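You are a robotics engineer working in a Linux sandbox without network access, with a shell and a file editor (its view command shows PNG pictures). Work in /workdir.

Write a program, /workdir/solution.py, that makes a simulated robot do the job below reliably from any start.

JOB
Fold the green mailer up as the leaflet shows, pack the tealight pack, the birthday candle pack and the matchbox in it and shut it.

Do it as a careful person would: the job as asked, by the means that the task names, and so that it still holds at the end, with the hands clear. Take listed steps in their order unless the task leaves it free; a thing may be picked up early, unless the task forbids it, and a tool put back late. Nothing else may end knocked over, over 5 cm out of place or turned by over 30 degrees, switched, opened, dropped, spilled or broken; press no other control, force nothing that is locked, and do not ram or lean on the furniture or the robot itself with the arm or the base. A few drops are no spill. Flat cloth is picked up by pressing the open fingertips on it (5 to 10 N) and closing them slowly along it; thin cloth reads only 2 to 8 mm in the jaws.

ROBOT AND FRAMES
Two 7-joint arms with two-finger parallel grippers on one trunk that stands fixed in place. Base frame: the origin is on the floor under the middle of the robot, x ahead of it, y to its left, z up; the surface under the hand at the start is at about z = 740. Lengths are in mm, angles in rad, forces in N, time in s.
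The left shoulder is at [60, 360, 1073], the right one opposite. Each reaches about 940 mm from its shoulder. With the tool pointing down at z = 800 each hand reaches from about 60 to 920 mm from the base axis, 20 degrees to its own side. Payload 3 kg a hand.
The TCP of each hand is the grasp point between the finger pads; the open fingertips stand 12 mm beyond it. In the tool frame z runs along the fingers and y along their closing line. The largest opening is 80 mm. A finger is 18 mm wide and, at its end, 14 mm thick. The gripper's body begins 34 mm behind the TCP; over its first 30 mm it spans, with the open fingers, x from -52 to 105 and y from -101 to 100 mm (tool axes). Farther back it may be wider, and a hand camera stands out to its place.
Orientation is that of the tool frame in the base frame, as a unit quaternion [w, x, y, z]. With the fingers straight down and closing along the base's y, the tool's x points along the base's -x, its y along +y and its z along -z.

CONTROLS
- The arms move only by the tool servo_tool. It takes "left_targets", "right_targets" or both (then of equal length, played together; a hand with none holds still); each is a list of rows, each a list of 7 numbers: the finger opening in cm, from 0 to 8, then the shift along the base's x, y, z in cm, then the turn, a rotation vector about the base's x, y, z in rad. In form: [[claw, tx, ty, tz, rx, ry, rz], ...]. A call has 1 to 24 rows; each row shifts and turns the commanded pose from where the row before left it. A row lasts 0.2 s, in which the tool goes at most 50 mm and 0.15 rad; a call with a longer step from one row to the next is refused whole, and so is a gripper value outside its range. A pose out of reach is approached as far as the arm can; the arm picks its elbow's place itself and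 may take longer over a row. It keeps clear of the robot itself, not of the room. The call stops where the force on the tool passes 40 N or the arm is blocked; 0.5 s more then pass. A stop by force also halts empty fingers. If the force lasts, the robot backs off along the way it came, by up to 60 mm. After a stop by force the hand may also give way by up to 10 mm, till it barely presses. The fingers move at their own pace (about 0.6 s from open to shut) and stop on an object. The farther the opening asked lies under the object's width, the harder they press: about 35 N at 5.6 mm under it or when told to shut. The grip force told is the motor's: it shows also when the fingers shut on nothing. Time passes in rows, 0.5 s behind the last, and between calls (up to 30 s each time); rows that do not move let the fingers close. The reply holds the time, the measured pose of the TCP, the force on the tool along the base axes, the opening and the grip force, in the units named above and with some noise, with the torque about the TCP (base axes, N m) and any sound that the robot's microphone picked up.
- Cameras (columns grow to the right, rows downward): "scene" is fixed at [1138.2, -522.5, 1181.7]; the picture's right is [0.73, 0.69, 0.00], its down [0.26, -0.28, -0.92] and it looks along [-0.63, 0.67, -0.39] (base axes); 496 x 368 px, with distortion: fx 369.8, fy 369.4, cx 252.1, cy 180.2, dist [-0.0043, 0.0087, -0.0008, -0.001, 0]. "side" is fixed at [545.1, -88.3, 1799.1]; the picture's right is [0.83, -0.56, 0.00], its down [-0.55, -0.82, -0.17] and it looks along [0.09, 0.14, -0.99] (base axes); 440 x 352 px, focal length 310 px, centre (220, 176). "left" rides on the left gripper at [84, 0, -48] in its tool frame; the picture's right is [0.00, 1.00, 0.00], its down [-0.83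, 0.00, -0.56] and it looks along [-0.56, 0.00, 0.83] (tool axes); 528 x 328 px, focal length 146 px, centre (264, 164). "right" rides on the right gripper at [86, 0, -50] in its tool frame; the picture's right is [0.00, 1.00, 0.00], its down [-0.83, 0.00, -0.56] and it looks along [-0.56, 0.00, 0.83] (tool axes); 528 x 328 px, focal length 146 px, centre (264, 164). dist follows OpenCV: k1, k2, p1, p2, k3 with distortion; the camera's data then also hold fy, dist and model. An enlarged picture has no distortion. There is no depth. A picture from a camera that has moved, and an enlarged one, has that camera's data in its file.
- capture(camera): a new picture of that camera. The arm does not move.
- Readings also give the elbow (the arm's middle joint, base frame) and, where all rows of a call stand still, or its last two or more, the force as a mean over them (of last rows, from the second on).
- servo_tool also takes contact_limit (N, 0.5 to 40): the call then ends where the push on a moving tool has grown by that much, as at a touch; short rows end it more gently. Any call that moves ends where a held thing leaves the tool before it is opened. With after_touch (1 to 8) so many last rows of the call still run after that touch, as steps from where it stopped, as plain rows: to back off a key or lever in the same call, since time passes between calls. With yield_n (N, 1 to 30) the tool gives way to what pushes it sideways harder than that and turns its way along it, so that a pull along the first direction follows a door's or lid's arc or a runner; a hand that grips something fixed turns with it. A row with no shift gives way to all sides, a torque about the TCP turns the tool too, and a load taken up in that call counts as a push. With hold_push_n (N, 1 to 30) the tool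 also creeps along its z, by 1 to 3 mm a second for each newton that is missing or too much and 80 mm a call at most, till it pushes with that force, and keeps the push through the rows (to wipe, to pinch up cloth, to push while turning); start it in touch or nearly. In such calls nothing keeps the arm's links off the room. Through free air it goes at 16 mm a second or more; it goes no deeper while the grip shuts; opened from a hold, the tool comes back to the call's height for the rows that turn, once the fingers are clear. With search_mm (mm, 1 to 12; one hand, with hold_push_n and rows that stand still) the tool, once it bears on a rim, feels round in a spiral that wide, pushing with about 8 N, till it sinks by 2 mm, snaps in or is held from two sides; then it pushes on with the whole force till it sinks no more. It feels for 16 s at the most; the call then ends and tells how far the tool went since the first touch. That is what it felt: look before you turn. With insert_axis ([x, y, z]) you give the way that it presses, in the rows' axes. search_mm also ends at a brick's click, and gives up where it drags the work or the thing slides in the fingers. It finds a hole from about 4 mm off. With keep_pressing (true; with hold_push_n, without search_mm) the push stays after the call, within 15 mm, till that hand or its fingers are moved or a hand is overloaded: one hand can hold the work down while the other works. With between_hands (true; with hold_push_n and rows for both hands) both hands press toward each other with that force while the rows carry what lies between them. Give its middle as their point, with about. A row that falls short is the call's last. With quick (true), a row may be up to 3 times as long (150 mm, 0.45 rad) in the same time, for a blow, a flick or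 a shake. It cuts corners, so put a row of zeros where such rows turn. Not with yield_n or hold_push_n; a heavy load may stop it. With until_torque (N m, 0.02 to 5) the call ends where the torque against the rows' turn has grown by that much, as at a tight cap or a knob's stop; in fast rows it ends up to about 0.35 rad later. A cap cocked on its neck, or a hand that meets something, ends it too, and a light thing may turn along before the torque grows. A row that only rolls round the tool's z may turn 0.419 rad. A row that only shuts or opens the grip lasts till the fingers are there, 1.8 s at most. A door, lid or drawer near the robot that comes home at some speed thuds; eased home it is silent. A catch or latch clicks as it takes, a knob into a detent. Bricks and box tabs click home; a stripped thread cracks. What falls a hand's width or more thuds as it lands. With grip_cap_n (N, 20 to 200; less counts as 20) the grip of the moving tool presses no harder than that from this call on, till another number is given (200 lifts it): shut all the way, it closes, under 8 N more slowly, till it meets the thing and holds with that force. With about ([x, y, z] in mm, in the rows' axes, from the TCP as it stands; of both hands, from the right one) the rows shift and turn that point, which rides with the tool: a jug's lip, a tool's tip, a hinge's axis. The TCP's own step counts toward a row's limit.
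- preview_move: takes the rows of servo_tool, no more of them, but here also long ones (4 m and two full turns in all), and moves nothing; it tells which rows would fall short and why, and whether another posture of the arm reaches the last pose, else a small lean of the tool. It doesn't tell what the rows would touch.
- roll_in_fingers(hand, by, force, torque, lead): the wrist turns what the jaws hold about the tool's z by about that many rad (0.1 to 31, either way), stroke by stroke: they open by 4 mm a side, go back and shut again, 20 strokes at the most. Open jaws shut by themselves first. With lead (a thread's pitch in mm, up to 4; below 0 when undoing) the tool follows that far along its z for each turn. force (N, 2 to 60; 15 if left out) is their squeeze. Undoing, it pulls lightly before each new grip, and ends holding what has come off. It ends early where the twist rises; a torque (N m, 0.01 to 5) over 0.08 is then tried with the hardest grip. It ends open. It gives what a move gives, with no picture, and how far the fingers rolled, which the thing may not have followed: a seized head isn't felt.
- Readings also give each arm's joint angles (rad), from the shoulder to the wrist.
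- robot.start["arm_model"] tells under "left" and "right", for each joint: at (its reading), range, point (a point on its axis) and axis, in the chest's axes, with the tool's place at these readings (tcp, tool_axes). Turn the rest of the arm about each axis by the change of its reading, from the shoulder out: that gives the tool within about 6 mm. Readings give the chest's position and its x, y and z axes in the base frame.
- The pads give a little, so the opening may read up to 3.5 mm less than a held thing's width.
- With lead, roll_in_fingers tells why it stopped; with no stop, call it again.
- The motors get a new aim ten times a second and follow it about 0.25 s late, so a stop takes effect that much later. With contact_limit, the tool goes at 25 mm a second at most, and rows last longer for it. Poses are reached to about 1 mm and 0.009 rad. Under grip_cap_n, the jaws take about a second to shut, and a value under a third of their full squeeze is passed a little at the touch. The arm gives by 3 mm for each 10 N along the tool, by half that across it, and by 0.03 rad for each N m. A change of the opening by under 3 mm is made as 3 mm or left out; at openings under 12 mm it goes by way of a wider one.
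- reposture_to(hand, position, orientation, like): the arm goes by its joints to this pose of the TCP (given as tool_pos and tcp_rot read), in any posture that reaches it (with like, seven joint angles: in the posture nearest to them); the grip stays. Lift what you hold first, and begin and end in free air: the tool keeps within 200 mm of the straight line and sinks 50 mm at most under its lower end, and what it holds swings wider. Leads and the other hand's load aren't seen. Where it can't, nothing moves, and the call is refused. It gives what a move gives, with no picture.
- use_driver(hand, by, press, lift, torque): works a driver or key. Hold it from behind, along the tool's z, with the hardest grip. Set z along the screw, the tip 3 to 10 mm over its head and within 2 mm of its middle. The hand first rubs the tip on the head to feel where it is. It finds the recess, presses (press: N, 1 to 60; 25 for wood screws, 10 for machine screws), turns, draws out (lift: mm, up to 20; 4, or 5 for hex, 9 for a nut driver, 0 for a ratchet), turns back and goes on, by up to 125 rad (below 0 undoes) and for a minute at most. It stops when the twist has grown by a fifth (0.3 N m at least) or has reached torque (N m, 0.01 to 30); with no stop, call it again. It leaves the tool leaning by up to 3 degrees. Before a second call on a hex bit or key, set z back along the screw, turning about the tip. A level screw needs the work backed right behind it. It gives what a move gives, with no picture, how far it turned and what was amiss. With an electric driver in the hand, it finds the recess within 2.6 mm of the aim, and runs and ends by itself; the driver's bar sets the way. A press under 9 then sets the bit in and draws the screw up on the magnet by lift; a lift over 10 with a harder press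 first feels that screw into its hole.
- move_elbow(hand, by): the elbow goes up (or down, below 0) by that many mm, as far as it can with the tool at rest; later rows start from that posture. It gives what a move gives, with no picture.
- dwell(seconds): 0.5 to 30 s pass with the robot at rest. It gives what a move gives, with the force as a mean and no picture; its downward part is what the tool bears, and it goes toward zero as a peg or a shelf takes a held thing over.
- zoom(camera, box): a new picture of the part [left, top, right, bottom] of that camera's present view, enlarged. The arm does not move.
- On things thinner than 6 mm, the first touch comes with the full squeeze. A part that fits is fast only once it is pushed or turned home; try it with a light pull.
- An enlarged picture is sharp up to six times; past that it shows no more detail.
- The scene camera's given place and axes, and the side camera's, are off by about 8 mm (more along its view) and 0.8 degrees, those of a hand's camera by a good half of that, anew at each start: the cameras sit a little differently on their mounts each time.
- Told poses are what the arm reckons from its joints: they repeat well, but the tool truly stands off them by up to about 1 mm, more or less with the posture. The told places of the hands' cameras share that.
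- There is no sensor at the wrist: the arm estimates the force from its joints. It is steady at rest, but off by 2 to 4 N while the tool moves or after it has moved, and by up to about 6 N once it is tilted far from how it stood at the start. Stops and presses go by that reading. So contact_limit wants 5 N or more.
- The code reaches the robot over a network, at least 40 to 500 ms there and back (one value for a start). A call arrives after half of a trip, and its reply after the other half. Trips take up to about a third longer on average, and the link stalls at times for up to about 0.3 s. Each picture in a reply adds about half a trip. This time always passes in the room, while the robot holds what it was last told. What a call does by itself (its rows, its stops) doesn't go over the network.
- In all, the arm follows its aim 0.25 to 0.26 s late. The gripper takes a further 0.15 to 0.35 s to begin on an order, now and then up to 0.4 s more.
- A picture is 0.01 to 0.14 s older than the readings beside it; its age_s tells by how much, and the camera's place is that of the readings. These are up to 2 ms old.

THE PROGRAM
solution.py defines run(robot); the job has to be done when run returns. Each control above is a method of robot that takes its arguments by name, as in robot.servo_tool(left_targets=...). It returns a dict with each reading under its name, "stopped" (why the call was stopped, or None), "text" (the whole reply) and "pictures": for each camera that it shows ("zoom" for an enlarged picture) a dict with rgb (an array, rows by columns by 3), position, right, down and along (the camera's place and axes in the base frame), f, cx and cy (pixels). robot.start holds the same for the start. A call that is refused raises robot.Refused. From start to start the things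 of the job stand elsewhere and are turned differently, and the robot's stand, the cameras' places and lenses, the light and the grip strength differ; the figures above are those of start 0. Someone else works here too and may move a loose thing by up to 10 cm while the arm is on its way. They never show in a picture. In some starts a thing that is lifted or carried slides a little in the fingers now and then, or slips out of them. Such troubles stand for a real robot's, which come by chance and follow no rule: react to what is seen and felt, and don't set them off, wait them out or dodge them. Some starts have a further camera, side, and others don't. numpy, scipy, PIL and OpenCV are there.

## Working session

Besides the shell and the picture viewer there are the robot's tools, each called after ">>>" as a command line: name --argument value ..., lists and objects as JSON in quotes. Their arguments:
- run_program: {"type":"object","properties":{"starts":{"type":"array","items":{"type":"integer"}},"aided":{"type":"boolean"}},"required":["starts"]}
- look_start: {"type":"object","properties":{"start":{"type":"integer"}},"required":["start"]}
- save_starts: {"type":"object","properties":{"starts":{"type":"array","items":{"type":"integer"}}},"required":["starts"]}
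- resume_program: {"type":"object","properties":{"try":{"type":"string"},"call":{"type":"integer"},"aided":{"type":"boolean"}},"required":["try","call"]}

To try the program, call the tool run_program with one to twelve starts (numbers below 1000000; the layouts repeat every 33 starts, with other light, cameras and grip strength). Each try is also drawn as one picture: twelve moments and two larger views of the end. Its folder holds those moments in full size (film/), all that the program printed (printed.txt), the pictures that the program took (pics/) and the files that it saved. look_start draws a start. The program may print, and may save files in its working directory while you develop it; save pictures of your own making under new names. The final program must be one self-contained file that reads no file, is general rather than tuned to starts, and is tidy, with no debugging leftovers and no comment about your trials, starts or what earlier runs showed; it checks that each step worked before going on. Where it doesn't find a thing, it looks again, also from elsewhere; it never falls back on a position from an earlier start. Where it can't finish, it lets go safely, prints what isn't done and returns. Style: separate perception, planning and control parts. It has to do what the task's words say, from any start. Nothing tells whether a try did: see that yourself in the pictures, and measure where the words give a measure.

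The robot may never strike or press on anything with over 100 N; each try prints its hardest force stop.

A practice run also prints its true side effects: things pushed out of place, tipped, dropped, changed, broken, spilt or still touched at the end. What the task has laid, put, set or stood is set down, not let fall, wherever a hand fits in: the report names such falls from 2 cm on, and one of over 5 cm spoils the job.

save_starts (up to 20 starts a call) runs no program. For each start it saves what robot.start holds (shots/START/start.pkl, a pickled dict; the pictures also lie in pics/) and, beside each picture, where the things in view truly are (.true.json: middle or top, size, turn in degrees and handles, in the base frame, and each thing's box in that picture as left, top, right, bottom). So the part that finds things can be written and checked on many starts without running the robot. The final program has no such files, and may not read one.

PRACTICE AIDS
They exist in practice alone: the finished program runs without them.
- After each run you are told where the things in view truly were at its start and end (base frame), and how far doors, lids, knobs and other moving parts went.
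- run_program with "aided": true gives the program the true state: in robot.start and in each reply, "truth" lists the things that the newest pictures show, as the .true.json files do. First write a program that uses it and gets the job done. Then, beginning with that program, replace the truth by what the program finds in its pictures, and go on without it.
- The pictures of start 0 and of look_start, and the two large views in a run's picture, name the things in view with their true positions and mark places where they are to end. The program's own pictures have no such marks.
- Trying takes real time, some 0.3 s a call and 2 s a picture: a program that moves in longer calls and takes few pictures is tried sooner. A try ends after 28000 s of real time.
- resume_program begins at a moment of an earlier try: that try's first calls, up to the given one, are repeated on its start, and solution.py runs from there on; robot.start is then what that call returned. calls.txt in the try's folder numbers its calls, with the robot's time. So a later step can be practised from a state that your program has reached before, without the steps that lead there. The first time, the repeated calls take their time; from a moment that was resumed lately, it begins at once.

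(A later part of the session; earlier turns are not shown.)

```bash
cd /workdir; wc -l src/*.py dev/aid.py dev/off.py; cat mk.sh; cat src/a_geometry.py
```

```text
  203 src/a_geometry.py
  111 src/b_arm.py
  151 src/d_moves.py
  148 src/e_planner.py
   87 src/f_control.py
   42 src/g_job.py
   54 dev/aid.py
   49 dev/off.py
  845 total
#!/bin/bash
cd /workdir; cat src/[a-g]_*.py dev/aid.py "$@" > solution.py
"""Folds the green mailer, packs the three small packs into it and shuts it.

Parts: geometry and models, perception, planning, control, and the job itself.
Lengths are in mm and angles in degrees, except for joint angles (rad).
The mailer frame has its origin on the table under the middle of the box's
base, x along its long side, y towards the lid and z up.
"""
import itertools
import math
from collections import namedtuple

import cv2
import numpy as np
from scipy import ndimage, optimize
from scipy.spatial.transform import Rotation

HANDS = ("left", "right")
TABLE_Z = 740.0
UP = np.array([0.0, 0.0, 1.0])


class Failure(Exception):
    """A step that cannot be done or did not work."""


# ----------------------------------------------------------------- geometry

def turn(axis, degrees):
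    axis = np.eye(3)["xyz".index(axis)] if isinstance(axis, str) else unit(axis)
    return Rotation.from_rotvec(axis * math.radians(degrees)).as_matrix()


def unit(v):
    return np.asarray(v, float) / np.linalg.norm(v)


def heading(degrees):
    return np.array([math.cos(math.radians(degrees)), math.sin(math.radians(degrees)), 0.0])


def cos_sin(degrees):
    return math.cos(math.radians(degrees)), math.sin(math.radians(degrees))


def rigid(R=np.eye(3), p=(0, 0, 0)):
    T = np.eye(4)
    T[:3, :3], T[:3, 3] = R, p
    return T


def apply(T, points):
    return np.asarray(points, float) @ T[:3, :3].T + T[:3, 3]


def on_table(x, y, yaw):
    return rigid(turn("z", yaw), (x, y, TABLE_Z))


def yaw_of(T):
    return math.degrees(math.atan2(T[1, 0], T[0, 0]))


def wrap(degrees):
    return (degrees + 180.0) % 360.0 - 180.0


def ramp(x, *knots):
    """Piecewise linear function through the knots (x, value)."""
    return float(np.interp(x, *zip(*knots)))


def inside(polygon, points):
    """Signed distance of points to a polygon in the plane, positive within."""
    outline = np.asarray(polygon, np.float32)
    return np.array([cv2.pointPolygonTest(outline, (float(x), float(y)), True)
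                     for x, y in np.asarray(points)[:, :2]])


def along_outline(polygon, spacing):
    corners = np.asarray(polygon, float)
    parts = []
    for a, b in zip(corners, np.roll(corners, -1, 0)):
        n = max(1, round(np.linalg.norm(b - a) / spacing))
        parts.append(a + (b - a) * np.arange(n)[:, None] / n)
    return np.vstack(parts)


def within_outline(polygon, spacing, margin=0.0):
    low, high = np.min(polygon, 0), np.max(polygon, 0)
    axes = [np.linspace(a, b, 2 * max(1, round((b - a) / spacing)) + 1)[1::2] for a, b in zip(low, high)]
    grid = np.stack(np.meshgrid(*axes), -1).reshape(-1, 2)
    return grid[inside(polygon, grid) > margin]


def at_height(points, z):
    return np.c_[points, np.full(len(points), float(z))]


class Pose(namedtuple("Pose", "p R w")):
    """Place and axes of a tool, and the opening of its jaws."""

    def moved(self, shift):
        return Pose(self.p + np.asarray(shift, float), self.R, self.w)

    def backed(self, distance):
        return self.moved(-distance * self.R[:, 2])

    def opened(self, w):
        return Pose(self.p, self.R, w)

    def under(self, T):
        return Pose(apply(T, self.p), T[:3, :3] @ self.R, self.w)

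    def mirrored(self):
        flip = np.diag([-1.0, 1.0, 1.0])
        return Pose(flip @ self.p, flip @ self.R @ np.diag([1.0, -1.0, 1.0]), self.w)

    def steps_to(self, other, shift, angle):
        """How many equal steps of at most that shift and angle (rad) lead to the other pose."""
        turned = Rotation.from_matrix(other.R @ self.R.T).magnitude()
        return max(1, math.ceil(max(np.linalg.norm(other.p - self.p) / shift, turned / angle) - 1e-6))

    def towards(self, other, part):
        vector = Rotation.from_matrix(other.R @ self.R.T).as_rotvec()
        R = Rotation.from_rotvec(vector * part).as_matrix() @ self.R
        return Pose(self.p + (other.p - self.p) * part, R, other.w)


def subdivide(paths, shift, angle):
    """Cuts paths of poses that are played together into short steps; the first poses are left out."""
    length = max(len(path) for path in paths.values())
    padded = {key: list(path) + [path[-1]] * (length - len(path)) for key, path in paths.items()}
    steps = {key: [] for key in paths}
    for i in range(1, length):
        n = max(path[i - 1].steps_to(path[i], shift, angle) for path in padded.values())
        for key, path in padded.items():
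            steps[key] += [path[i - 1].towards(path[i], (k + 1) / n) for k in range(n)]
    return steps


# ------------------------------------------------------- model of the mailer

CARD = 3.0
Panel = namedtuple("Panel", "parent hinge axis outline")


def rectangle(x0, x1, y0, y1):
    return [(x0, y0), (x1, y0), (x1, y1), (x0, y1)]


def mailer_panels():
    """The panels of the flat blank; the names of the side panels end in the sign of their x."""
    ear = [(85, 61.5), (137, 61.5), (139, 64), (139, 106), (115, 119.5), (85, 121)]
    wing = [(77, 126), (87, 128.5), (98, 134), (109, 143), (116, 153), (122, 167), (128, 189),
            (131, 211), (77, 231)]
    tuck = [(72, 238.6), (72, 277), (69, 287), (62, 294), (52, 297)]
    notch = [(-11, -123.4), (-8, -116), (0, -112.4), (8, -116), (11, -123.4)]
    panels = {
        "base": Panel(None, None, None, rectangle(-88.3, 88.3, -59, 59)),
        "front": Panel("base", (0, -59), (-1, 0), [(-85, -123.4)] + notch + [(85, -123.4), (85, -59), (-85, -59)]),
        "back": Panel("base", (0, 59), (1, 0), rectangle(-85, 85, 59, 124)),
        "lid": Panel("back", (0, 124), (1, 0), rectangle(-77, 77, 124, 238.6)),
        "tuck": Panel("lid", (0, 238.6), (1, 0), tuck + [(-x, y) for x, y in tuck[::-1]]),
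    }
    for side, g in (("+", 1), ("-", -1)):
        for name, parent, x, outline in (
                ("front_ear", "front", 85, [(x, -y) for x, y in ear]),
                ("back_ear", "back", 85, ear),
                ("outer", "base", 88.3, rectangle(88.3, 153.2, -60.5, 60.5)),
                ("top", "outer" + side, 153.2, rectangle(153.2, 160, -56, 56)),
                ("inner", "top" + side, 160, [(160, -56), (222, -53), (222, 53), (160, 56)]),
                ("wing", "lid", 77, wing)):
            panels[name + side] = Panel(parent, (g * x, 0), (0, -g), [(g * x, y) for x, y in outline])
    return panels


PANELS = mailer_panels()
PANEL_POINTS = {name: at_height(np.vstack([along_outline(p.outline, 12), within_outline(p.outline, 20)]), CARD / 2)
                for name, p in PANELS.items()}


def panel_frames(folds):
    """For each panel, the motion from the flat blank to its place with these fold angles."""
    frames = {"base": np.eye(4)}
    for name, panel in PANELS.items():
        if panel.parent:
            c, s = cos_sin(folds.get(name, 0.0))
            ax, ay = panel.axis
            K = np.array([[0, 0, ay], [0, 0, -ax], [-ay, ax, 0]], float)
            R = np.eye(3) + s * K + (1 - c) * K @ K
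            hinge = np.array([*panel.hinge, CARD / 2])
            frames[name] = frames[panel.parent] @ rigid(R, hinge - R @ hinge)
    return frames


def mailer_points(folds):
    return np.vstack([apply(T, PANEL_POINTS[name]) for name, T in panel_frames(folds).items()])


def other_side(name):
    return name.translate(str.maketrans("+-", "-+"))
```

```bash
cd /workdir; cat src/b_arm.py src/d_moves.py
```

```text
# ---------------------------------------------------------- model of an arm

TIP = 12.0
FINGER = 14.0
HAND_BALLS = np.array(
    [(0, y, z, r) for y in (-76, -38, 0, 38, 76) for z, r in ((-56, 27), (-80, 31))]
    + [(-34, 0, -52, 22), (-34, 0, -70, 22), (94, 0, -62, 22), (58, 0, -80, 22), (0, 0, -125, 48), (0, 0, -165, 48)]
    + [(0, y, -16, 20) for y in (-45, 0, 45)], float)


class Arm:
    """Kinematics of one arm, for many postures at once, and balls that cover it."""

    def __init__(self, start, hand):
        model = start["arm_model"][hand]
        chest = rigid(np.array(start["chest axes"], float).T, start["chest position"])
        self.rest = np.array(model["at"], float)
        self.low, self.high = np.array(model["range"], float).T
        self.point = apply(chest, model["point"])
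        self.axis = np.array([unit(chest[:3, :3] @ a) for a in model["axis"]])
        axes = Rotation.from_matrix(np.array(model["tool_axes"], float).T).as_matrix()
        self.tool = chest @ rigid(axes, model["tcp"])
        self.cross = np.array([np.cross(np.eye(3), a) for a in self.axis])
        self.sign = 1 if hand == "right" else -1
        balls = self.cover()
        self.link = np.array([b[0] for b in balls])
        self.centre = np.array([b[1] for b in balls])
        self.radius = np.array([b[2] for b in balls], float)

    def cover(self):
        shoulder, elbow, wrist = self.point[1], self.point[3], self.point[5]
        fore = self.axis[4] * np.sign(self.axis[4] @ (wrist - elbow))
        side, across = self.axis[5] * self.sign, np.cross(fore, self.axis[5])
        z = self.tool[:3, 2]
        flange = self.tool[:3, 3] - 207 * z
        balls = [(0, shoulder - UP * t, 85) for t in (0, 120, 240)]
        balls += [(2, shoulder + unit(self.point[2] - shoulder) * t, 70) for t in (100, 200, 280)]
        balls += [(3, elbow + self.axis[3] * t, 66) for t in (-55, 0, 55)]
        balls += [(4, wrist - fore * t + side * y, r) for t, y, r in (
            (330, 0, 60), (280, 0, 60), (230, 0, 60), (180, 25, 58), (135, 58, 50), (90, 85, 42), (55, 92, 40), (0, 55, 56))]
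        balls += [(4, wrist + 20 * d + 100 * side, 35) for d in (fore, -fore, across, -across)]
        balls += [(5, wrist + unit(flange - wrist) * t + side * y, 56) for t, y in ((0, 5), (0, -35), (44, -25))]
        balls += [(5, flange + z * t, 50) for t in (-38, 0)]
        fittings = [(-46, -46 * self.sign, -122, 32), (0, 60 * self.sign, -112, 18), (0, 90 * self.sign, -112, 18)]
        return balls + [(6, apply(self.tool, b[:3]), b[3]) for b in list(HAND_BALLS) + fittings]

    def links(self, q):
        d = (np.atleast_2d(q) - self.rest)[:, :, None, None]
        steps = np.zeros(d.shape[:2] + (4, 4))
        steps[..., :3, :3] = np.eye(3) + np.sin(d) * self.cross + (1 - np.cos(d)) * (self.cross @ self.cross)
        steps[..., :3, 3] = self.point - np.einsum("njab,jb->nja", steps[..., :3, :3], self.point)
        steps[..., 3, 3] = 1
        for j in range(1, 7):
            steps[:, j] = steps[:, j - 1] @ steps[:, j]
        return steps

    def pose(self, q, w=0.0):
        T = self.links(q)[0, 6] @ self.tool
        return Pose(T[:3, 3], T[:3, :3], w)

    def balls(self, q):
        T = self.links(q)[:, self.link]
        return np.einsum("nkab,kb->nka", T[..., :3, :3], self.centre) + T[..., :3, 3]

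    def solve(self, q, pose, rounds):
        """Moves the postures q to a pose by least joint motion, as the robot's controller does."""
        for i in range(rounds + 1):
            T = self.links(q)
            tool = T[:, 6] @ self.tool
            error = np.c_[(pose.p - tool[:, :3, 3]) / 300,
                          Rotation.from_matrix(pose.R @ tool[:, :3, :3].transpose(0, 2, 1)).as_rotvec()]
            size = np.linalg.norm(error, axis=1)
            if i == rounds or size.max() < 1e-3:
                return q, size < 0.01
            axis = np.einsum("njab,jb->nja", T[..., :3, :3], self.axis)
            point = np.einsum("njab,jb->nja", T[..., :3, :3], self.point) + T[..., :3, 3]
            J = np.concatenate([np.cross(axis, tool[:, None, :3, 3] - point) / 300, axis], 2)
            error *= np.minimum(1, 0.4 / np.maximum(size, 1e-9))[:, None]
            weights = np.linalg.solve(J.transpose(0, 2, 1) @ J + 1e-3 * np.eye(6), error[..., None])
            q = np.clip(q + (J @ weights)[..., 0], self.low, self.high)

    def postures(self, pose):
        """Distinct postures with the elbow up that reach a pose."""
        offset = pose.p - self.point[0]
        bearing = math.atan2(offset[1], offset[0]) * self.axis[0][2]
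        seeds = np.array([(bearing + swing, 0.3, -swing, 1.9, twist, 1.1, spin)
                          for swing in np.linspace(-1.5, 1.5, 7) for twist in (-1.4, 0, 1.4)
                          for spin in (-2.8, -0.8, 1.2)])
        q, reached = self.solve(seeds, pose, 30)
        found = []
        for posture in q[reached]:
            if all(np.abs(posture - other).max() > 0.2 for other in found):
                found.append(posture)
        return np.array(found).reshape(-1, 7)

    def freedom(self, q):
        """Distance of each posture from the joints' limits and from the stretched elbow."""
        return np.minimum(np.minimum(q - self.low, self.high - q).min(-1), q[..., 3] - 0.65)

    def own_gap(self, balls):
        near, far = self.link == 6, (self.link <= 3) | ((self.link == 4) & (self.radius >= 58))
        return gap(balls[..., near, :], self.radius[near], balls[..., far, :], self.radius[far])


def gap(centres_a, radii_a, centres_b, radii_b):
    """Least distance between two sets of balls; leading axes are kept."""
    squares = ((centres_a ** 2).sum(-1)[..., :, None] + (centres_b ** 2).sum(-1)[..., None, :]
               - 2 * centres_a @ np.swapaxes(centres_b, -1, -2))
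    return (np.sqrt(np.maximum(squares, 0)) - radii_a[:, None] - radii_b).min((-1, -2))


# ------------------------------------------ planning: the moves of each step
# A step is a script for a working hand and a holding hand, written in the
# mailer frame for the side of positive x and mirrored for the other.

Move = namedtuple("Move", "work hold step rest touch dwell note", defaults=((), (), 45.0, 0, None, 0.0, None))
ARM_STIFFNESS = 3.0


class Script:
    def __init__(self, moves, states, penalty=0.0):
        self.moves, self.states, self.penalty = moves, states, penalty

    def mirrored(self):
        moves = [m._replace(work=[p.mirrored() for p in m.work], hold=[p.mirrored() for p in m.hold]) for m in self.moves]
        return Script(moves, [{other_side(k): v for k, v in folds.items()} for folds in self.states], self.penalty)

    def on(self, side):
        return self if side == "+" else self.mirrored()

    def card_points(self):
        return np.vstack([mailer_points(folds)[::3] for folds in self.states])

    def sketch(self):
        """Both hands' poses in step with each other, from cruising height down and up again."""
        paths = {role: [getattr(self.moves[0], role)[0]] for role in ("work", "hold") if getattr(self.moves[0], role)}
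        for move in self.moves:
            for i in range(max(len(move.work), len(move.hold))):
                for role, path in paths.items():
                    poses = getattr(move, role)
                    path.append(poses[min(i, len(poses) - 1)] if poses else path[-1])
        first, last = (max(0.0, CRUISE - min(lowest_point(path[i]) for path in paths.values())) for i in (0, -1))
        return {role: [path[0].moved(UP * first)] + path[1:] + [path[-1].moved(UP * last)] for role, path in paths.items()}


def downward(camera):
    """Fingers down, with the camera's side of the hand at this heading."""
    return turn("z", camera) @ np.diag([1.0, -1.0, -1.0])


def leaning(R, towards, degrees):
    return turn(heading(towards + 90), degrees) @ R


def placed(point, R, w, local=(0, 0, TIP)):
    """The pose that puts a point of the tool at a place."""
    return Pose(np.asarray(point, float) - R @ np.asarray(local, float), R, w)


def on_panel(folds, name, x, y, z=CARD / 2):
    return apply(panel_frames(folds)[name], (x, y, z))


def outer_face(point, push, camera, slope, w=0.0, overlap=0.0):
    """A finger's outer face at a point, facing the heading push and leaning back by slope."""
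    R = leaning(downward(push + 90 * camera), push + 180, slope)
    return placed(point, R, w, (0, camera * (w / 2 + FINGER), TIP - overlap))


class Press:
    """Both open fingertips pressing card on the table; the wrist leans to the heading towards."""

    def __init__(self, x, y, towards, lean=38.0, newtons=14.0, w=80.0):
        R = leaning(downward(towards + 180), towards, lean)
        self.touching = placed((x, y, CARD - 0.8), R, w, (-9 if lean > 0 else 9, 0, TIP))
        self.over = self.touching.moved(UP * 25)
        self.newtons = newtons

    def down(self):
        return [Move(hold=[self.touching.moved(UP * 5)], step=12),
                Move(hold=[self.touching.moved(-UP * self.newtons / ARM_STIFFNESS)], step=1.5)]


class Flap:
    """A finger's outer face working a flap that lies on the table and points to the heading out."""

    def __init__(self, x, y, out, length, camera):
        self.hinge, self.out, self.length, self.camera = np.array([x, y, 0.0]), out, length, camera

    def finger(self, angle, radius, slope, feed=0.0, overlap=0.0):
        c, s = cos_sin(angle)
        point = self.hinge + heading(self.out) * (radius * c + CARD / 2 * s - feed) + UP * (CARD / 2 * (1 - c) + radius * s)
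        return outer_face(point, self.out + 180, self.camera, slope, 80.0, overlap)

    def at(self, angle, slid=5.0):
        """The finger pushing the flap, once that is off the table."""
        if angle >= 90:
            return self.finger(angle, self.length - 11, 0, slid)
        return self.finger(angle, self.length, ramp(angle, (10, 0), (42, 6), (60, 10), (90, 0)), slid,
                           ramp(angle, (10, 6), (20, 11)))

    def lift(self, top, slid=5.0):
        """The finger bears on the cut edge and takes it up by friction, then pushes on to the angle top."""
        apart = self.finger(0, self.length + 7, -1)
        arc = [self.finger(a, self.length - ramp(a, (0, 4), (42, 3)), ramp(a, (0, -1), (6, 0), (42, 6)),
                           ramp(a, (0, 0), (6, 3), (42, 7))) for a in range(0, 43, 2)]
        onward = [self.finger(a, self.length, ramp(a, (42, 6), (60, 10), (90, 0)), ramp(a, (42, 9), (75, slid)),
                              ramp(a, (42, 2), (85, 11))) if a < 90 else self.at(a, slid)
                  for a in range(50, top + 1, 10)]
        return [Move(work=[apart.moved(UP * 6)], step=12),
                Move(work=[apart, self.finger(0, self.length + 1, -1), self.finger(0, self.length - 2, -1)] + arc, step=3.5,
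                     note="caught"),
                Move(work=onward, step=10)]

    def over(self):
        return self.finger(0, self.length + 7, -1).moved(UP * 25)


def pinching(folds, name, x, y, elevation, camera, w):
    """Jaws round a side panel at a point of the flat blank; the wrist lies outward, turned towards the lid."""
    to_wrist, side = heading(elevation), heading(elevation + 90 * camera)
    R = np.c_[side, np.cross(-to_wrist, side), -to_wrist]
    return Pose(np.array([x, y, CARD / 2]), R, w).under(panel_frames(folds)[name])


def stand_ear(side):
    """Lifts a back ear off the table, to serve as a handle for the back wall."""
    scripts = []
    for hold in (Press(-45, 84, 180, 25), Press(-40, 45, 270, 25), Press(-45, 40, 225, 25)):
        for camera in (1, -1):
            ear = Flap(85, 84, 0, 54, camera)
            moves = [Move(work=[ear.over()], hold=[hold.over]), *hold.down(), *ear.lift(120)]
            moves[-1] = moves[-1]._replace(dwell=2.0, note="pushed")
            moves += [Move(work=[ear.at(90), ear.at(50), ear.at(50).moved((12, 0, 10))], step=12, note="let go"),
                      Move(hold=[hold.over])]
            scripts.append(Script(moves, [{"back_ear+": 90}]).on(side))
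    return scripts


def raise_back(side):
    """Stands the back wall up by its ear, then flattens the ear again."""
    def grip(back, ear, w=0.0):
        return pinching({"back": back, "back_ear+": ear}, "back_ear+", 121, 101, 28, 1, w)

    def flatten(ear):
        folds = {"back": 55, "back_ear+": ear}
        R = pinching({"back": 55, "back_ear+": max(ear, 15)}, "back_ear+", 0, 0, 20, 1, 80).R
        return placed(on_panel(folds, "back_ear+", 128, 98, CARD), R, 80, (0, 40 + FINGER, TIP))

    scripts = []
    for hold in (Press(-25, -35, 270, 30), Press(-60, -50, 225, 30)):
        arc = [grip(back, ramp(back, (0, 85), (40, 75), (96, 45))) for back in range(0, 97, 8)]
        moves = [Move(work=[grip(0, 80, 60).backed(45)], hold=[hold.over]), *hold.down(),
                 Move(work=[grip(0, 80, 60)], step=12), Move(work=[grip(0, 85)], rest=5, note="gripped"),
                 Move(work=arc, step=10, dwell=6.0, note="raised"),
                 Move(work=[grip(80, 50), grip(66, 50), grip(55, 50)], step=10),
                 Move(work=[grip(55, 50, 50)], rest=4), Move(work=[grip(55, 50, 50).backed(45)], step=15, note="let go"),
                 Move(hold=[hold.over])]
        scripts.append(Script(moves, [{}, {"back": 50}, {"back": 96}]).on(side))
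    return scripts
```

```bash
cd /workdir; cat src/e_planner.py src/f_control.py src/g_job.py dev/aid.py dev/off.py; cat last.sh
```

```text
# --------------------------------------------------------- planning: the arms

CRUISE = 300.0
Plan = namedtuple("Plan", "script hands postures score")


def lowest_point(pose):
    return (apply(rigid(pose.R, pose.p), HAND_BALLS[:, :3])[:, 2] - HAND_BALLS[:, 3]).min()


def cruising(pose):
    """The pose lifted, in the mailer frame, over all that stands on the table."""
    return pose.moved(UP * max(0.0, CRUISE - lowest_point(pose)))


class Planner:
    """Chooses among the variants of a step, and finds the hands, postures and routes for it."""

    def __init__(self, start):
        self.arms = {hand: Arm(start, hand) for hand in HANDS}
        self.obstacles = np.zeros((0, 3))
        self.parks = {hand: self.park_postures(hand) for hand in HANDS}

    def park_postures(self, hand):
        arm = self.arms[hand]
        outward = -arm.sign * arm.axis[0][2]
        return [np.array([outward * swing, lean, 0, elbow, 0, math.pi - elbow - lean, -0.8])
                for swing, lean, elbow in ((0.35, -0.6, 2.2), (0.0, -0.9, 2.2), (0.9, -0.4, 2.0))]

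    def tracks(self, hand, path, card):
        """The joint paths on which this arm can follow the poses, best first, with their scores."""
        arm = self.arms[hand]
        q = arm.postures(path[len(path) // 2])
        for pose in path[len(path) // 2::-1]:
            if len(q):
                q, reached = arm.solve(q, pose, 4)
                q = q[reached]
        history = np.zeros((len(q), 0, 7))
        for pose in path:
            if len(q):
                q, reached = arm.solve(q, pose, 4)
                keep = reached & (arm.freedom(q) > 0.06)
                q, history = q[keep], np.concatenate([history, q[:, None]], 1)[keep]
        if not len(q):
            return None
        balls = arm.balls(history[:, ::2].reshape(-1, 7)).reshape(len(q), -1, len(arm.link), 3)
        links = (arm.link >= 2) & (arm.link < 6)
        room = np.minimum((balls[:, :, links, 2] - arm.radius[links]).min((1, 2)) - TABLE_Z - 20,
                          arm.own_gap(balls).min(1) + 15)
        room = np.minimum(room, gap(balls[:, :, links], arm.radius[links], card, np.zeros(len(card))).min(1) + 10)
        if len(self.obstacles):
            moving = arm.link >= 2
            room = np.minimum(room, gap(balls[:, :, moving], arm.radius[moving], self.obstacles,
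                                        np.zeros(len(self.obstacles))).min(1))
        speed = np.abs(np.diff(history, axis=1)).max((1, 2))
        score = np.minimum.reduce([arm.freedom(history).min(1) / 0.3, room / 30, (0.9 - speed) / 0.5])
        order = np.argsort(-score)[:12]
        return history[order], balls[order], score[order]

    def assess(self, script, frame, hands, now):
        """The best plan for a script with this hand for each role, or None."""
        paths = subdivide({role: [pose.under(frame) for pose in path] for role, path in script.sketch().items()}, 60, 0.25)
        card = apply(frame, script.card_points())
        found = {}
        for role, path in paths.items():
            found[role] = self.tracks(hands[role], [script.sketch()[role][0].under(frame)] + path, card)
            if found[role] is None:
                return None
        roles = list(found)
        score = found[roles[0]][2]
        effort = [np.abs(found[role][0][:, 0] - now[hands[role]]).max(1) for role in roles]
        if len(roles) == 2:
            a, b = (found[role] for role in roles)
            arm_a, arm_b = (self.arms[hands[role]] for role in roles)
            apart = np.array([self.arms_gap(arm_a, one, arm_b, b[1]).min(1) for one in a[1]])
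            score = np.minimum(np.minimum(score[:, None], b[2]), apart / 30)
            effort = [effort[0][:, None] + effort[1]]
        merit = np.minimum(score, 1.0) + 0.05 * np.minimum(score, 2.0) - 0.015 * effort[0]
        best = np.unravel_index(np.argmax(merit), merit.shape)
        postures = {hands[role]: found[role][0][i] for role, i in zip(roles, best)}
        return Plan(script, hands, postures, float(merit[best]) - script.penalty)

    @staticmethod
    def arms_gap(arm_a, balls_a, arm_b, balls_b):
        """Least distance of the arms; the scripts themselves keep the two grippers apart."""
        links_a, links_b = arm_a.link < 6, arm_b.link < 6
        return np.minimum(gap(balls_a[..., links_a, :], arm_a.radius[links_a], balls_b, arm_b.radius),
                          gap(balls_a, arm_a.radius, balls_b[..., links_b, :], arm_b.radius[links_b]))

    def choose(self, scripts, frame, now, enough=0.9):
        """The best plan among the scripts and both ways of sharing the roles."""
        best = None
        for script in scripts:
            for order in (HANDS, HANDS[::-1]):
                plan = self.assess(script, frame, dict(zip(("work", "hold"), order)), now)
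                if plan and (best is None or plan.score > best.score):
                    best = plan
            if best and best.score > enough:
                break
        return best if best and best.score + best.script.penalty > 0.0 else None

    def hop_is_free(self, hand, origin, target, other_q):
        arm, other = self.arms[hand], self.arms[HANDS[hand == "left"]]
        n = max(3, int(np.abs(target - origin).max() / 0.08))
        balls = arm.balls(np.linspace(origin, target, n))
        moving = arm.link >= 3
        height = (balls[:, moving, 2] - arm.radius[moving]).min(1)
        apart = gap(balls, arm.radius, other.balls(other_q), other.radius)
        own = arm.own_gap(balls)
        return all(values.min() > min(wanted, values[0] - 3, values[-1] - 3)
                   for values, wanted in ((height, TABLE_Z + CRUISE - 20), (apart, 30), (own, 0)))

    def route(self, now, goal):
        """Joint moves, one arm at a time, from the postures now to the goal's."""
        stops = {hand: [now[hand], goal[hand]] + self.parks[hand]
                 + [self.raised(hand, q) for q in (now[hand], goal[hand])] for hand in HANDS}
        ways = {(0, 0): []}
        queue = [(0, 0)]
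        for state in queue:
            if state == (1, 1):
                return [(hand, q) for hand, q in ways[state]]
            for k, hand in enumerate(HANDS):
                for i, q in enumerate(stops[hand]):
                    after = (i, state[1]) if k == 0 else (state[0], i)
                    other_q = stops[HANDS[1 - k]][state[1 - k]]
                    if after not in ways and self.apart(hand, q, other_q, i == 1 and state[1 - k] == 1) \
                            and self.hop_is_free(hand, stops[hand][state[k]], q, other_q):
                        ways[after] = ways[state] + [(hand, q)]
                        queue.append(after)
        raise Failure("no free way for the arms")

    def apart(self, hand, q, other_q, planned):
        arm, other = self.arms[hand], self.arms[HANDS[hand == "left"]]
        return planned or gap(arm.balls(q), arm.radius, other.balls(other_q), other.radius)[0] > 30

    def raised(self, hand, q):
        """The posture with the shoulder leant back, which lifts the hand and draws it in."""
        return np.maximum(q - [0, 0.45, 0, 0, 0, 0, 0], self.arms[hand].low + 0.1)

    def clear_of(self, hand, plan, now):
        """A resting posture for the arm that has no part in a plan."""
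        arm, busy = self.arms[hand], HANDS[hand == "left"]
        balls = self.arms[busy].balls(plan.postures[busy])
        choices = [now[hand]] + self.parks[hand]
        gaps = [gap(balls, self.arms[busy].radius, arm.balls(q), arm.radius).min() for q in choices]
        return choices[int(np.argmax(np.minimum(gaps, 80)))]


# ------------------------------------------------------------------ control

ROWS_PER_CALL = 24
ROW_TURN = 0.14


class Control:
    """Turns paths of poses into the robot's calls and keeps track of the hands' aims."""

    def __init__(self, robot):
        self.robot = robot
        self.readings = robot.start
        self.aim = {hand: self.measured(hand) for hand in HANDS}

    def measured(self, hand):
        w, x, y, z = self.readings[hand + "_tcp_rot"]
        return Pose(np.array(self.readings[hand + "_tool_pos"], float),
                    Rotation.from_quat([x, y, z, w]).as_matrix(), float(self.readings[hand + "_width"]))

    def joints(self):
        return {hand: np.array(self.readings[hand + "_joint angles"], float) for hand in HANDS}

    def force(self, hand):
        return np.array(self.readings[hand + "_ft_force"], float)

    def call(self, name, **arguments):
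        try:
            reply = getattr(self.robot, name)(**arguments)
        except self.robot.Refused as refusal:
            raise Failure(f"{name} was refused: {refusal}") from refusal
        if "left_tool_pos" in reply:
            self.readings = reply
        return reply

    def resync(self, hands):
        for hand in hands:
            self.aim[hand] = self.measured(hand).opened(self.aim[hand].w)

    def follow(self, paths, step=45.0, rest=0, **options):
        """Plays paths of poses. Returns True where it ended early, at a touch that was asked for."""
        steps = subdivide({hand: [self.aim[hand]] + list(path) for hand, path in paths.items()}, step, ROW_TURN)
        steps = {hand: path + path[-1:] * rest for hand, path in steps.items()}
        for first in range(0, len(next(iter(steps.values()))), ROWS_PER_CALL):
            rows = {}
            for hand, path in steps.items():
                rows[hand + "_targets"] = []
                for pose in path[first:first + ROWS_PER_CALL]:
                    vector = Rotation.from_matrix(pose.R @ self.aim[hand].R.T).as_rotvec()
                    row = [pose.w / 10, *(pose.p - self.aim[hand].p) / 10, *vector]
                    rows[hand + "_targets"].append([float(v) for v in row])
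                    self.aim[hand] = pose
            stopped = self.call("servo_tool", **rows, **options)["stopped"]
            if stopped and "as much as was asked" in stopped:
                self.resync(paths)
                return True
            if stopped:
                self.resync(HANDS)
                raise Failure("a move was stopped: " + stopped)
        for hand in paths:
            if self.measured(hand).steps_to(self.aim[hand], 16, 0.1) > 1:
                self.resync([hand])
                raise Failure(f"the {hand} hand fell short of its aim")
        return False

    def dwell(self, seconds):
        self.call("dwell", seconds=seconds)

    def go_by_joints(self, hand, arm, target):
        origin = self.joints()[hand]
        span = np.abs(target - origin) / [0.9, 0.9, 1.2, 0.9, 1.6, 1.4, 2.8]
        if np.abs(target - origin).max() < 0.02:
            return
        for q in np.linspace(origin, target, math.ceil(span.max()) + 1)[1:]:
            pose = arm.pose(q)
            x, y, z, w = Rotation.from_matrix(pose.R).as_quat()
            reply = self.call("reposture_to", hand=hand, position=pose.p.tolist(),
                              orientation=[float(v) for v in (w, x, y, z)], like=q.tolist())
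            self.resync([hand])
            if reply["stopped"]:
                raise Failure("a change of posture was stopped: " + reply["stopped"])

    def picture(self, camera, box=None):
        if box is None:
            return self.call("capture", camera=camera)["pictures"][camera]
        return self.call("zoom", camera=camera, box=[int(v) for v in box])["pictures"]["zoom"]


# ------------------------------------------------------------------ the job

class Job:
    def __init__(self, robot):
        self.control = Control(robot)
        self.planner = Planner(robot.start)
        self.frame = np.eye(4)

    def travel(self, goal):
        for hand, q in self.planner.route(self.control.joints(), goal):
            self.control.go_by_joints(hand, self.planner.arms[hand], q)

    def perform(self, scripts):
        now = self.control.joints()
        plan = self.planner.choose(scripts, self.frame, now)
        if plan is None:
            raise Failure("the arms cannot reach")
        goal = {hand: plan.postures[hand][0] if hand in plan.postures else self.planner.clear_of(hand, plan, now)
                for hand in HANDS}
        self.travel(goal)
        self.play(plan)

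    def play(self, plan):
        sketch = plan.script.sketch()

        def follow(paths, **options):
            paths = {plan.hands[role]: [pose.under(self.frame) for pose in path] for role, path in paths.items() if path}
            return self.control.follow(paths, **options)

        follow({role: path[:1] for role, path in sketch.items()}, rest=2)
        for move in plan.script.moves:
            options = {"contact_limit": move.touch} if move.touch else {}
            follow({"work": move.work, "hold": move.hold}, step=move.step, rest=move.rest, **options)
            if move.dwell:
                self.control.dwell(move.dwell)
            self.after(plan, move)
        follow({role: path[-1:] for role, path in sketch.items()})

    def after(self, plan, move):
        pass


# ---- dev only
np.set_printoptions(precision=1,suppress=True,linewidth=200)
TN={'back wall':'back','front wall':'front','left back ear':'back_ear-','right back ear':'back_ear+','left front ear':'front_ear-','right front ear':'front_ear+','left outer wall':'outer-','right outer wall':'outer+','left wall top':'top-','right wall top':'top+','left inner wall':'inner-','right inner wall':'inner+','lid':'lid','left lid wing':'wing-','right lid wing':'wing+','tuck flap':'tuck'}
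PIV={'back':(0,59),'front':(0,-59),'outer+':(88.3,0),'outer-':(-88.3,0)}
def proj0(pic,P):
    d=np.array(P,float)-np.array(pic['position']);z=d@np.array(pic['along'])
    return np.array([pic['cx']+pic['f']*(d@np.array(pic['right']))/z,pic['cy']+pic['f']*(d@np.array(pic['down']))/z])
class Aid(Job):
    def __init__(s,robot):
        super().__init__(robot);s.T={};s.cams={};s.tfolds={};s.take(robot.start);s.calls=0
        c=s.control.call
        def call(name,**a):
            r=c(name,**a);s.calls+=1;s.take(r)
            if r.get('stopped') and 'as much as' not in r['stopped']: print('STOP',r['stopped'][:100])
            for line in r['text'].split('\n'):
                if 'sound' in line.lower() or 'click' in line or 'thud' in line: print('   ',line[:150])
            return r
        s.control.call=call
        ch=s.planner.choose
        def choose(scripts,frame,now,**k):
            import time;t=time.time();p=ch(scripts,frame,now,**k)
            print('plan',None if p is None else (scripts.index(p.script),p.hands,round(p.score,2)),'%.1fs'%(time.time()-t));return p
        s.planner.choose=choose
    def take(s,r):
        s.now={t['name'].replace('green mailer ',''):t for t in r.get('truth',[]) or []};s.T.update(s.now)
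        for k,t in s.now.items():
            if k in TN: s.tfolds[TN[k]]=t['now']
    def true_frame(s):
        T={}
        for cam in('scene','side'):
            try: s.control.picture(cam);T.update(s.now)
            except Failure: pass
        m=T['green mailer'];A=[(0,0)];B=[m['centre'][:2]];w=[1]
        for k,t in T.items():
            if TN.get(k) in PIV: A.append(PIV[TN[k]]);B.append(t['pivot'][:2])
        A,B=np.array(A,float),np.array(B,float)
        f=lambda v:np.r_[(apply(on_table(*v),at_height(A,0))[:,:2]-B).ravel(),v[2]-m['yaw']]
        v=optimize.least_squares(f,[*m['centre'][:2],m['yaw']]).x
        return on_table(*v)
    def locate(s):
        s.frame=s.true_frame()
    def peek(s,tag='',at=(0,30,60),half=230,cam='scene'):
        if cam not in s.cams: s.cams[cam]=s.control.picture(cam)
        pic=s.cams[cam];P=apply(s.frame,at);u=proj0(pic,P);k=half*pic['f']/((P-pic['position'])@pic['along']);H,W=pic['rgb'].shape[:2]
        s.control.picture(cam,[max(0,u[0]-k),max(0,u[1]-k*.74),min(W,u[0]+k),min(H,u[1]+k*.74)])
        m=s.T['green mailer'];inv=np.linalg.inv(s.frame)
        ab=lambda n:n.replace('front_ear','fe').replace('back_ear','be')
        print('#%d'%s.calls,tag,'|',' '.join('%s=%.0f%s'%(ab(TN[k]),t['now'],'' if k in s.now else '?') for k,t in s.T.items() if k in TN and abs(t['now'])>.5),'| box',apply(inv,m['centre']),'%.0f'%wrap(m['yaw']-yaw_of(s.frame)),m['tilt'],'|',*['%s%s'%(h[0],inv[:3,:3]@s.control.force(h)) for h in HANDS],'w',*[s.control.readings[h+'_width'] for h in HANDS])
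    def after(s,plan,move):
        if move.note: s.peek(move.note)
def run(robot):
    j=Aid(robot)
    try: main(j)
    except Failure as e: print('FAILURE',e);j.peek('failed')
# offline tools
import glob,pickle,json,time
for _f in sorted(glob.glob('/workdir/src/[a-g]_*.py')): exec(compile(open(_f).read(),_f,'exec'))
np.set_printoptions(precision=1,suppress=True,linewidth=200)
rot=turn
_g=open('/workdir/dev/geo.py').read();exec(_g[:_g.index('# panel:')]);exec(_g[_g.index('def draw'):])
def start(s): return pickle.load(open(f'/workdir/shots/{s}/start.pkl','rb'))
def things(s):
    T={}
    for c in('scene','side'): T.update({t['name']:t for t in json.load(open(f'/workdir/shots/{s}/pics/000_{c}.true.json'))['things']})
    return T
def tframe(s):
    m=things(s)['green mailer'];return on_table(*m['centre'][:2],m['yaw'])
def HB(P):
    B=hand_boxes(max(P.w,0));S=np.diag([1.,-1,1])
    for k in('nose','plug'): c,A,h=B[k];B[k+'2']=(S@c,S@A@S,h)
    return place(B,P.R,P.p)
FINE={n:at_height(np.vstack([along_outline(p.outline,3),within_outline(p.outline,5)]),1.5) for n,p in PANELS.items()}
def cardgap(P,folds,skip=()):
    A=HB(P);best={}
    for n,T in panel_frames(folds).items():
        pts=apply(T,FINE[n])
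        for k,b in A.items():
            if k in skip: continue
            d=sd(b,pts).min()-1.5
            if d<best.get(n,(1e9,))[0]: best[n]=(round(float(d),1),k)
    return sorted([(v[0],n,v[1]) for n,v in best.items()])[:3]
def check(script):
    S=script.sketch();low=min(lowest(HB(P)) for path in S.values() for P in path)
    hh=min(clear(HB(a),HB(b)) for a,b in list(zip(S['work'],S['hold']))[::2]) if 'hold' in S else None
    print('lowest',low,'hands',hh)
def survey(make,starts=range(20)):
    out=[];t=time.time()
    for s in starts:
        st=start(s);pl=Planner(st);now={h:np.array(st[h+'_joint angles']) for h in HANDS};sc=make()
        p=pl.choose(sc,tframe(s),now)
        out.append('%d:%s'%(s,'-' if p is None else '%d%s%.1f'%(sc.index(p.script),p.hands['work'][0],p.score)))
    print(' '.join(out),'%.1fs each'%((time.time()-t)/len(out)))
def explain(pl,p,frame):
    card=apply(frame,p.script.card_points());B={}
    for h,H in p.postures.items():
        a=pl.arms[h];b=a.balls(H);B[h]=b;L=(a.link>=2)&(a.link<6)
        print(h,'q0',H[0].round(1).tolist(),'free %.2f'%a.freedom(H).min(),'table %.0f'%((b[:,L,2]-a.radius[L]).min()-740),'own %.0f'%a.own_gap(b).min(),'card %.0f'%gap(b[:,L],a.radius[L],card,np.zeros(len(card))).min(),'speed %.2f'%np.abs(np.diff(H,axis=0)).max())
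    if len(B)==2: print('apart %.0f'%pl.arms_gap(pl.arms['left'],B['left'],pl.arms['right'],B['right']).min(),'score %.2f'%p.score)
def show(make,s,frame=None):
    st=start(s);pl=Planner(st);now={h:np.array(st[h+'_joint angles']) for h in HANDS};frame=tframe(s) if frame is None else frame
    p=pl.choose(make,frame,now)
    if p: explain(pl,p,frame)
    else: print('none')
#!/bin/bash
# usage: last.sh cols width [n pics] [run dir]
cd /workdir; d=${4:-$(ls -d runs/* | tail -1)}; echo $d
python3 mont.py /tmp/m.png ${1:-3} ${2:-450} $(ls $d/pics/*zoom.png | tail -${3:-12})
```

View /workdir/start0/pics/000_scene.png

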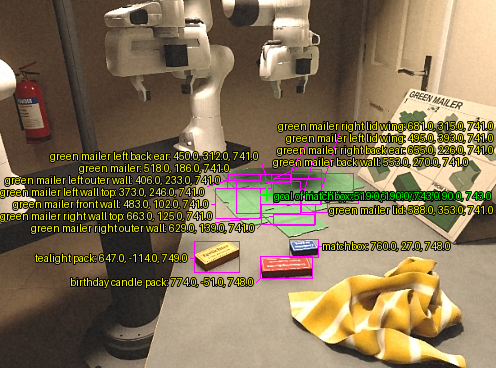

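```bash
cd /workdir; ls; ls dev; ls runs | tail -12; cat dev/geo.py | head -60; ls dev/x*.py; cat dev/x1.py
```

```text
dev
last.sh
mk.sh
mont.py
pics
runs
shots
solution.py
src
start0
aid.py
chk.py
e1.py
e10.py
e11.py
e2.py
e3.py
e4.py
e5.py
e6.py
e7.py
e8.py
e9.py
exp.py
geo.py
kin.py
lib0.py
off.py
seq.py
util.py
x1.py
x2.py
017_start0
018_start0
019_start0
020_start0
021_start0
022_start0
023_start0
024_start0
025_start0
026_start0
027_start0
028_start0
# ---- geometry: hands, arms, blank
def T4(R=np.eye(3),p=(0,0,0)):
    T=np.eye(4);T[:3,:3]=R;T[:3,3]=p;return T
def box(x0,x1,y0,y1,z0,z1,R=np.eye(3)):
    return (R@np.array([(x0+x1)/2,(y0+y1)/2,(z0+z1)/2]),R,np.abs([x1-x0,y1-y0,z1-z0])/2)
def hand_boxes(w):
    h=w/2
    B={'tip+':box(-9,9,h,h+14,-6,12),'tip-':box(-9,9,-h-14,-h,-6,12),
       'fin+':box(-10,10,h+6,h+22,-20,-6),'fin-':box(-10,10,-h-22,-h-6,-20,-6),
       'root+':box(-10,10,h+12,h+26,-34,-20),'root-':box(-10,10,-h-26,-h-12,-34,-20),
       'palm':box(-22,22,-100,100,-55,-34),'palm2':box(-27,27,-103,103,-78,-55),'palm3':box(-32,32,-103,103,-100,-78),
       'blk':box(-52,-22,-16,16,-82,-35),'plug':box(-12,12,40,104,-126,-100),
       'stalk':box(30,80,-5,5,-100,-62),
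       'wrist':box(-42,42,-42,42,-260,-100),'wrist2':box(-42,42,-42,42,-260,-100,rot('z',45)),
       'nose':box(40,90,-30,30,-140,-105,rot('z',225))}
    B['cam']=(np.array([93.5,0,-61.5]),rot('y',-34),np.array([15.,15,15]))
    return B
def place(B,R,p): return {k:(R@c+p,R@A,h) for k,(c,A,h) in B.items()}
def box_pts(b,step=8):
    c,A,h=b;g=[np.linspace(-v,v,max(2,int(2*v/step)+2)) for v in h]
    P=np.stack(np.meshgrid(*g,indexing='ij'),-1).reshape(-1,3)
    P=P[(np.abs(P)>h-1e-6).sum(1)>=2]
    return P@A.T+c
def sd(b,P):
    c,A,h=b;q=np.abs((P-c)@A)-h
def clear(A,B,skip=()):
    best=(1e9,None,None)
    for ka,a in A.items():
        pa=None
        for kb,b in B.items():
            if ka in skip or kb in skip: continue
            if np.linalg.norm(a[0]-b[0])-np.linalg.norm(a[2])-np.linalg.norm(b[2])>best[0]: continue
            if pa is None: pa=box_pts(a)
            d=min(sd(b,pa).min(),sd(a,box_pts(b)).min())
            if d<best[0]: best=(round(float(d),1),ka,kb)
    return best
def lowest(A,skip=('tip+','tip-')):
    return min((round(float(c[2]-np.abs(R[2])@h),1),k) for k,(c,R,h) in A.items() if k not in skip)
# panel: parent, pivot, axis, rectangle in the flat blank
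PAN={'base':(None,None,None,(-88,88,-59,59)),
 'F':('base',(0,-59),(-1,0),(-85,85,-123,-59)),'B':('base',(0,59),(1,0),(-85,85,59,124)),
 'lid':('B',(0,124),(1,0),(-77,77,124,238.6)),'tf':('lid',(0,238.6),(1,0),(-72,72,238.6,297))}
for n,g in(('l',-1),('r',1)):
    PAN[n+'fe']=('F',(85*g,0),(0,-g),(85*g,139*g,-121,-61.5))
    PAN[n+'be']=('B',(85*g,0),(0,-g),(85*g,139*g,61.5,121))
    PAN[n+'o']=('base',(88.3*g,0),(0,-g),(88.3*g,153.2*g,-60.5,60.5))
    PAN[n+'t']=(n+'o',(153.2*g,0),(0,-g),(153.2*g,160*g,-56,56))
    PAN[n+'i']=(n+'t',(160*g,0),(0,-g),(160*g,222*g,-54,54))
    PAN[n+'w']=('lid',(77*g,0),(0,-g),(77*g,128*g,140,225))
def panel_T(ang):
    T={}
    for k,(par,pv,ax,_) in PAN.items():
        if par is None: T[k]=np.eye(4);continue
        R=rot([*ax,0],ang.get(k,0)+1e-9);p=np.array([*pv,1.5]);T[k]=T[par]@T4(R,p-R@p)
    return T
def panel_boxes(ang):
    out={}
    for k,T in panel_T(ang).items():
        c,A,h=box(*PAN[k][3],0,3);out[k]=(T[:3,:3]@c+T[:3,3],T[:3,:3],h)
dev/x1.py
dev/x2.py
def main(j):
    j.locate();j.perform([lift_lid('-')]);j.peek('end')
```

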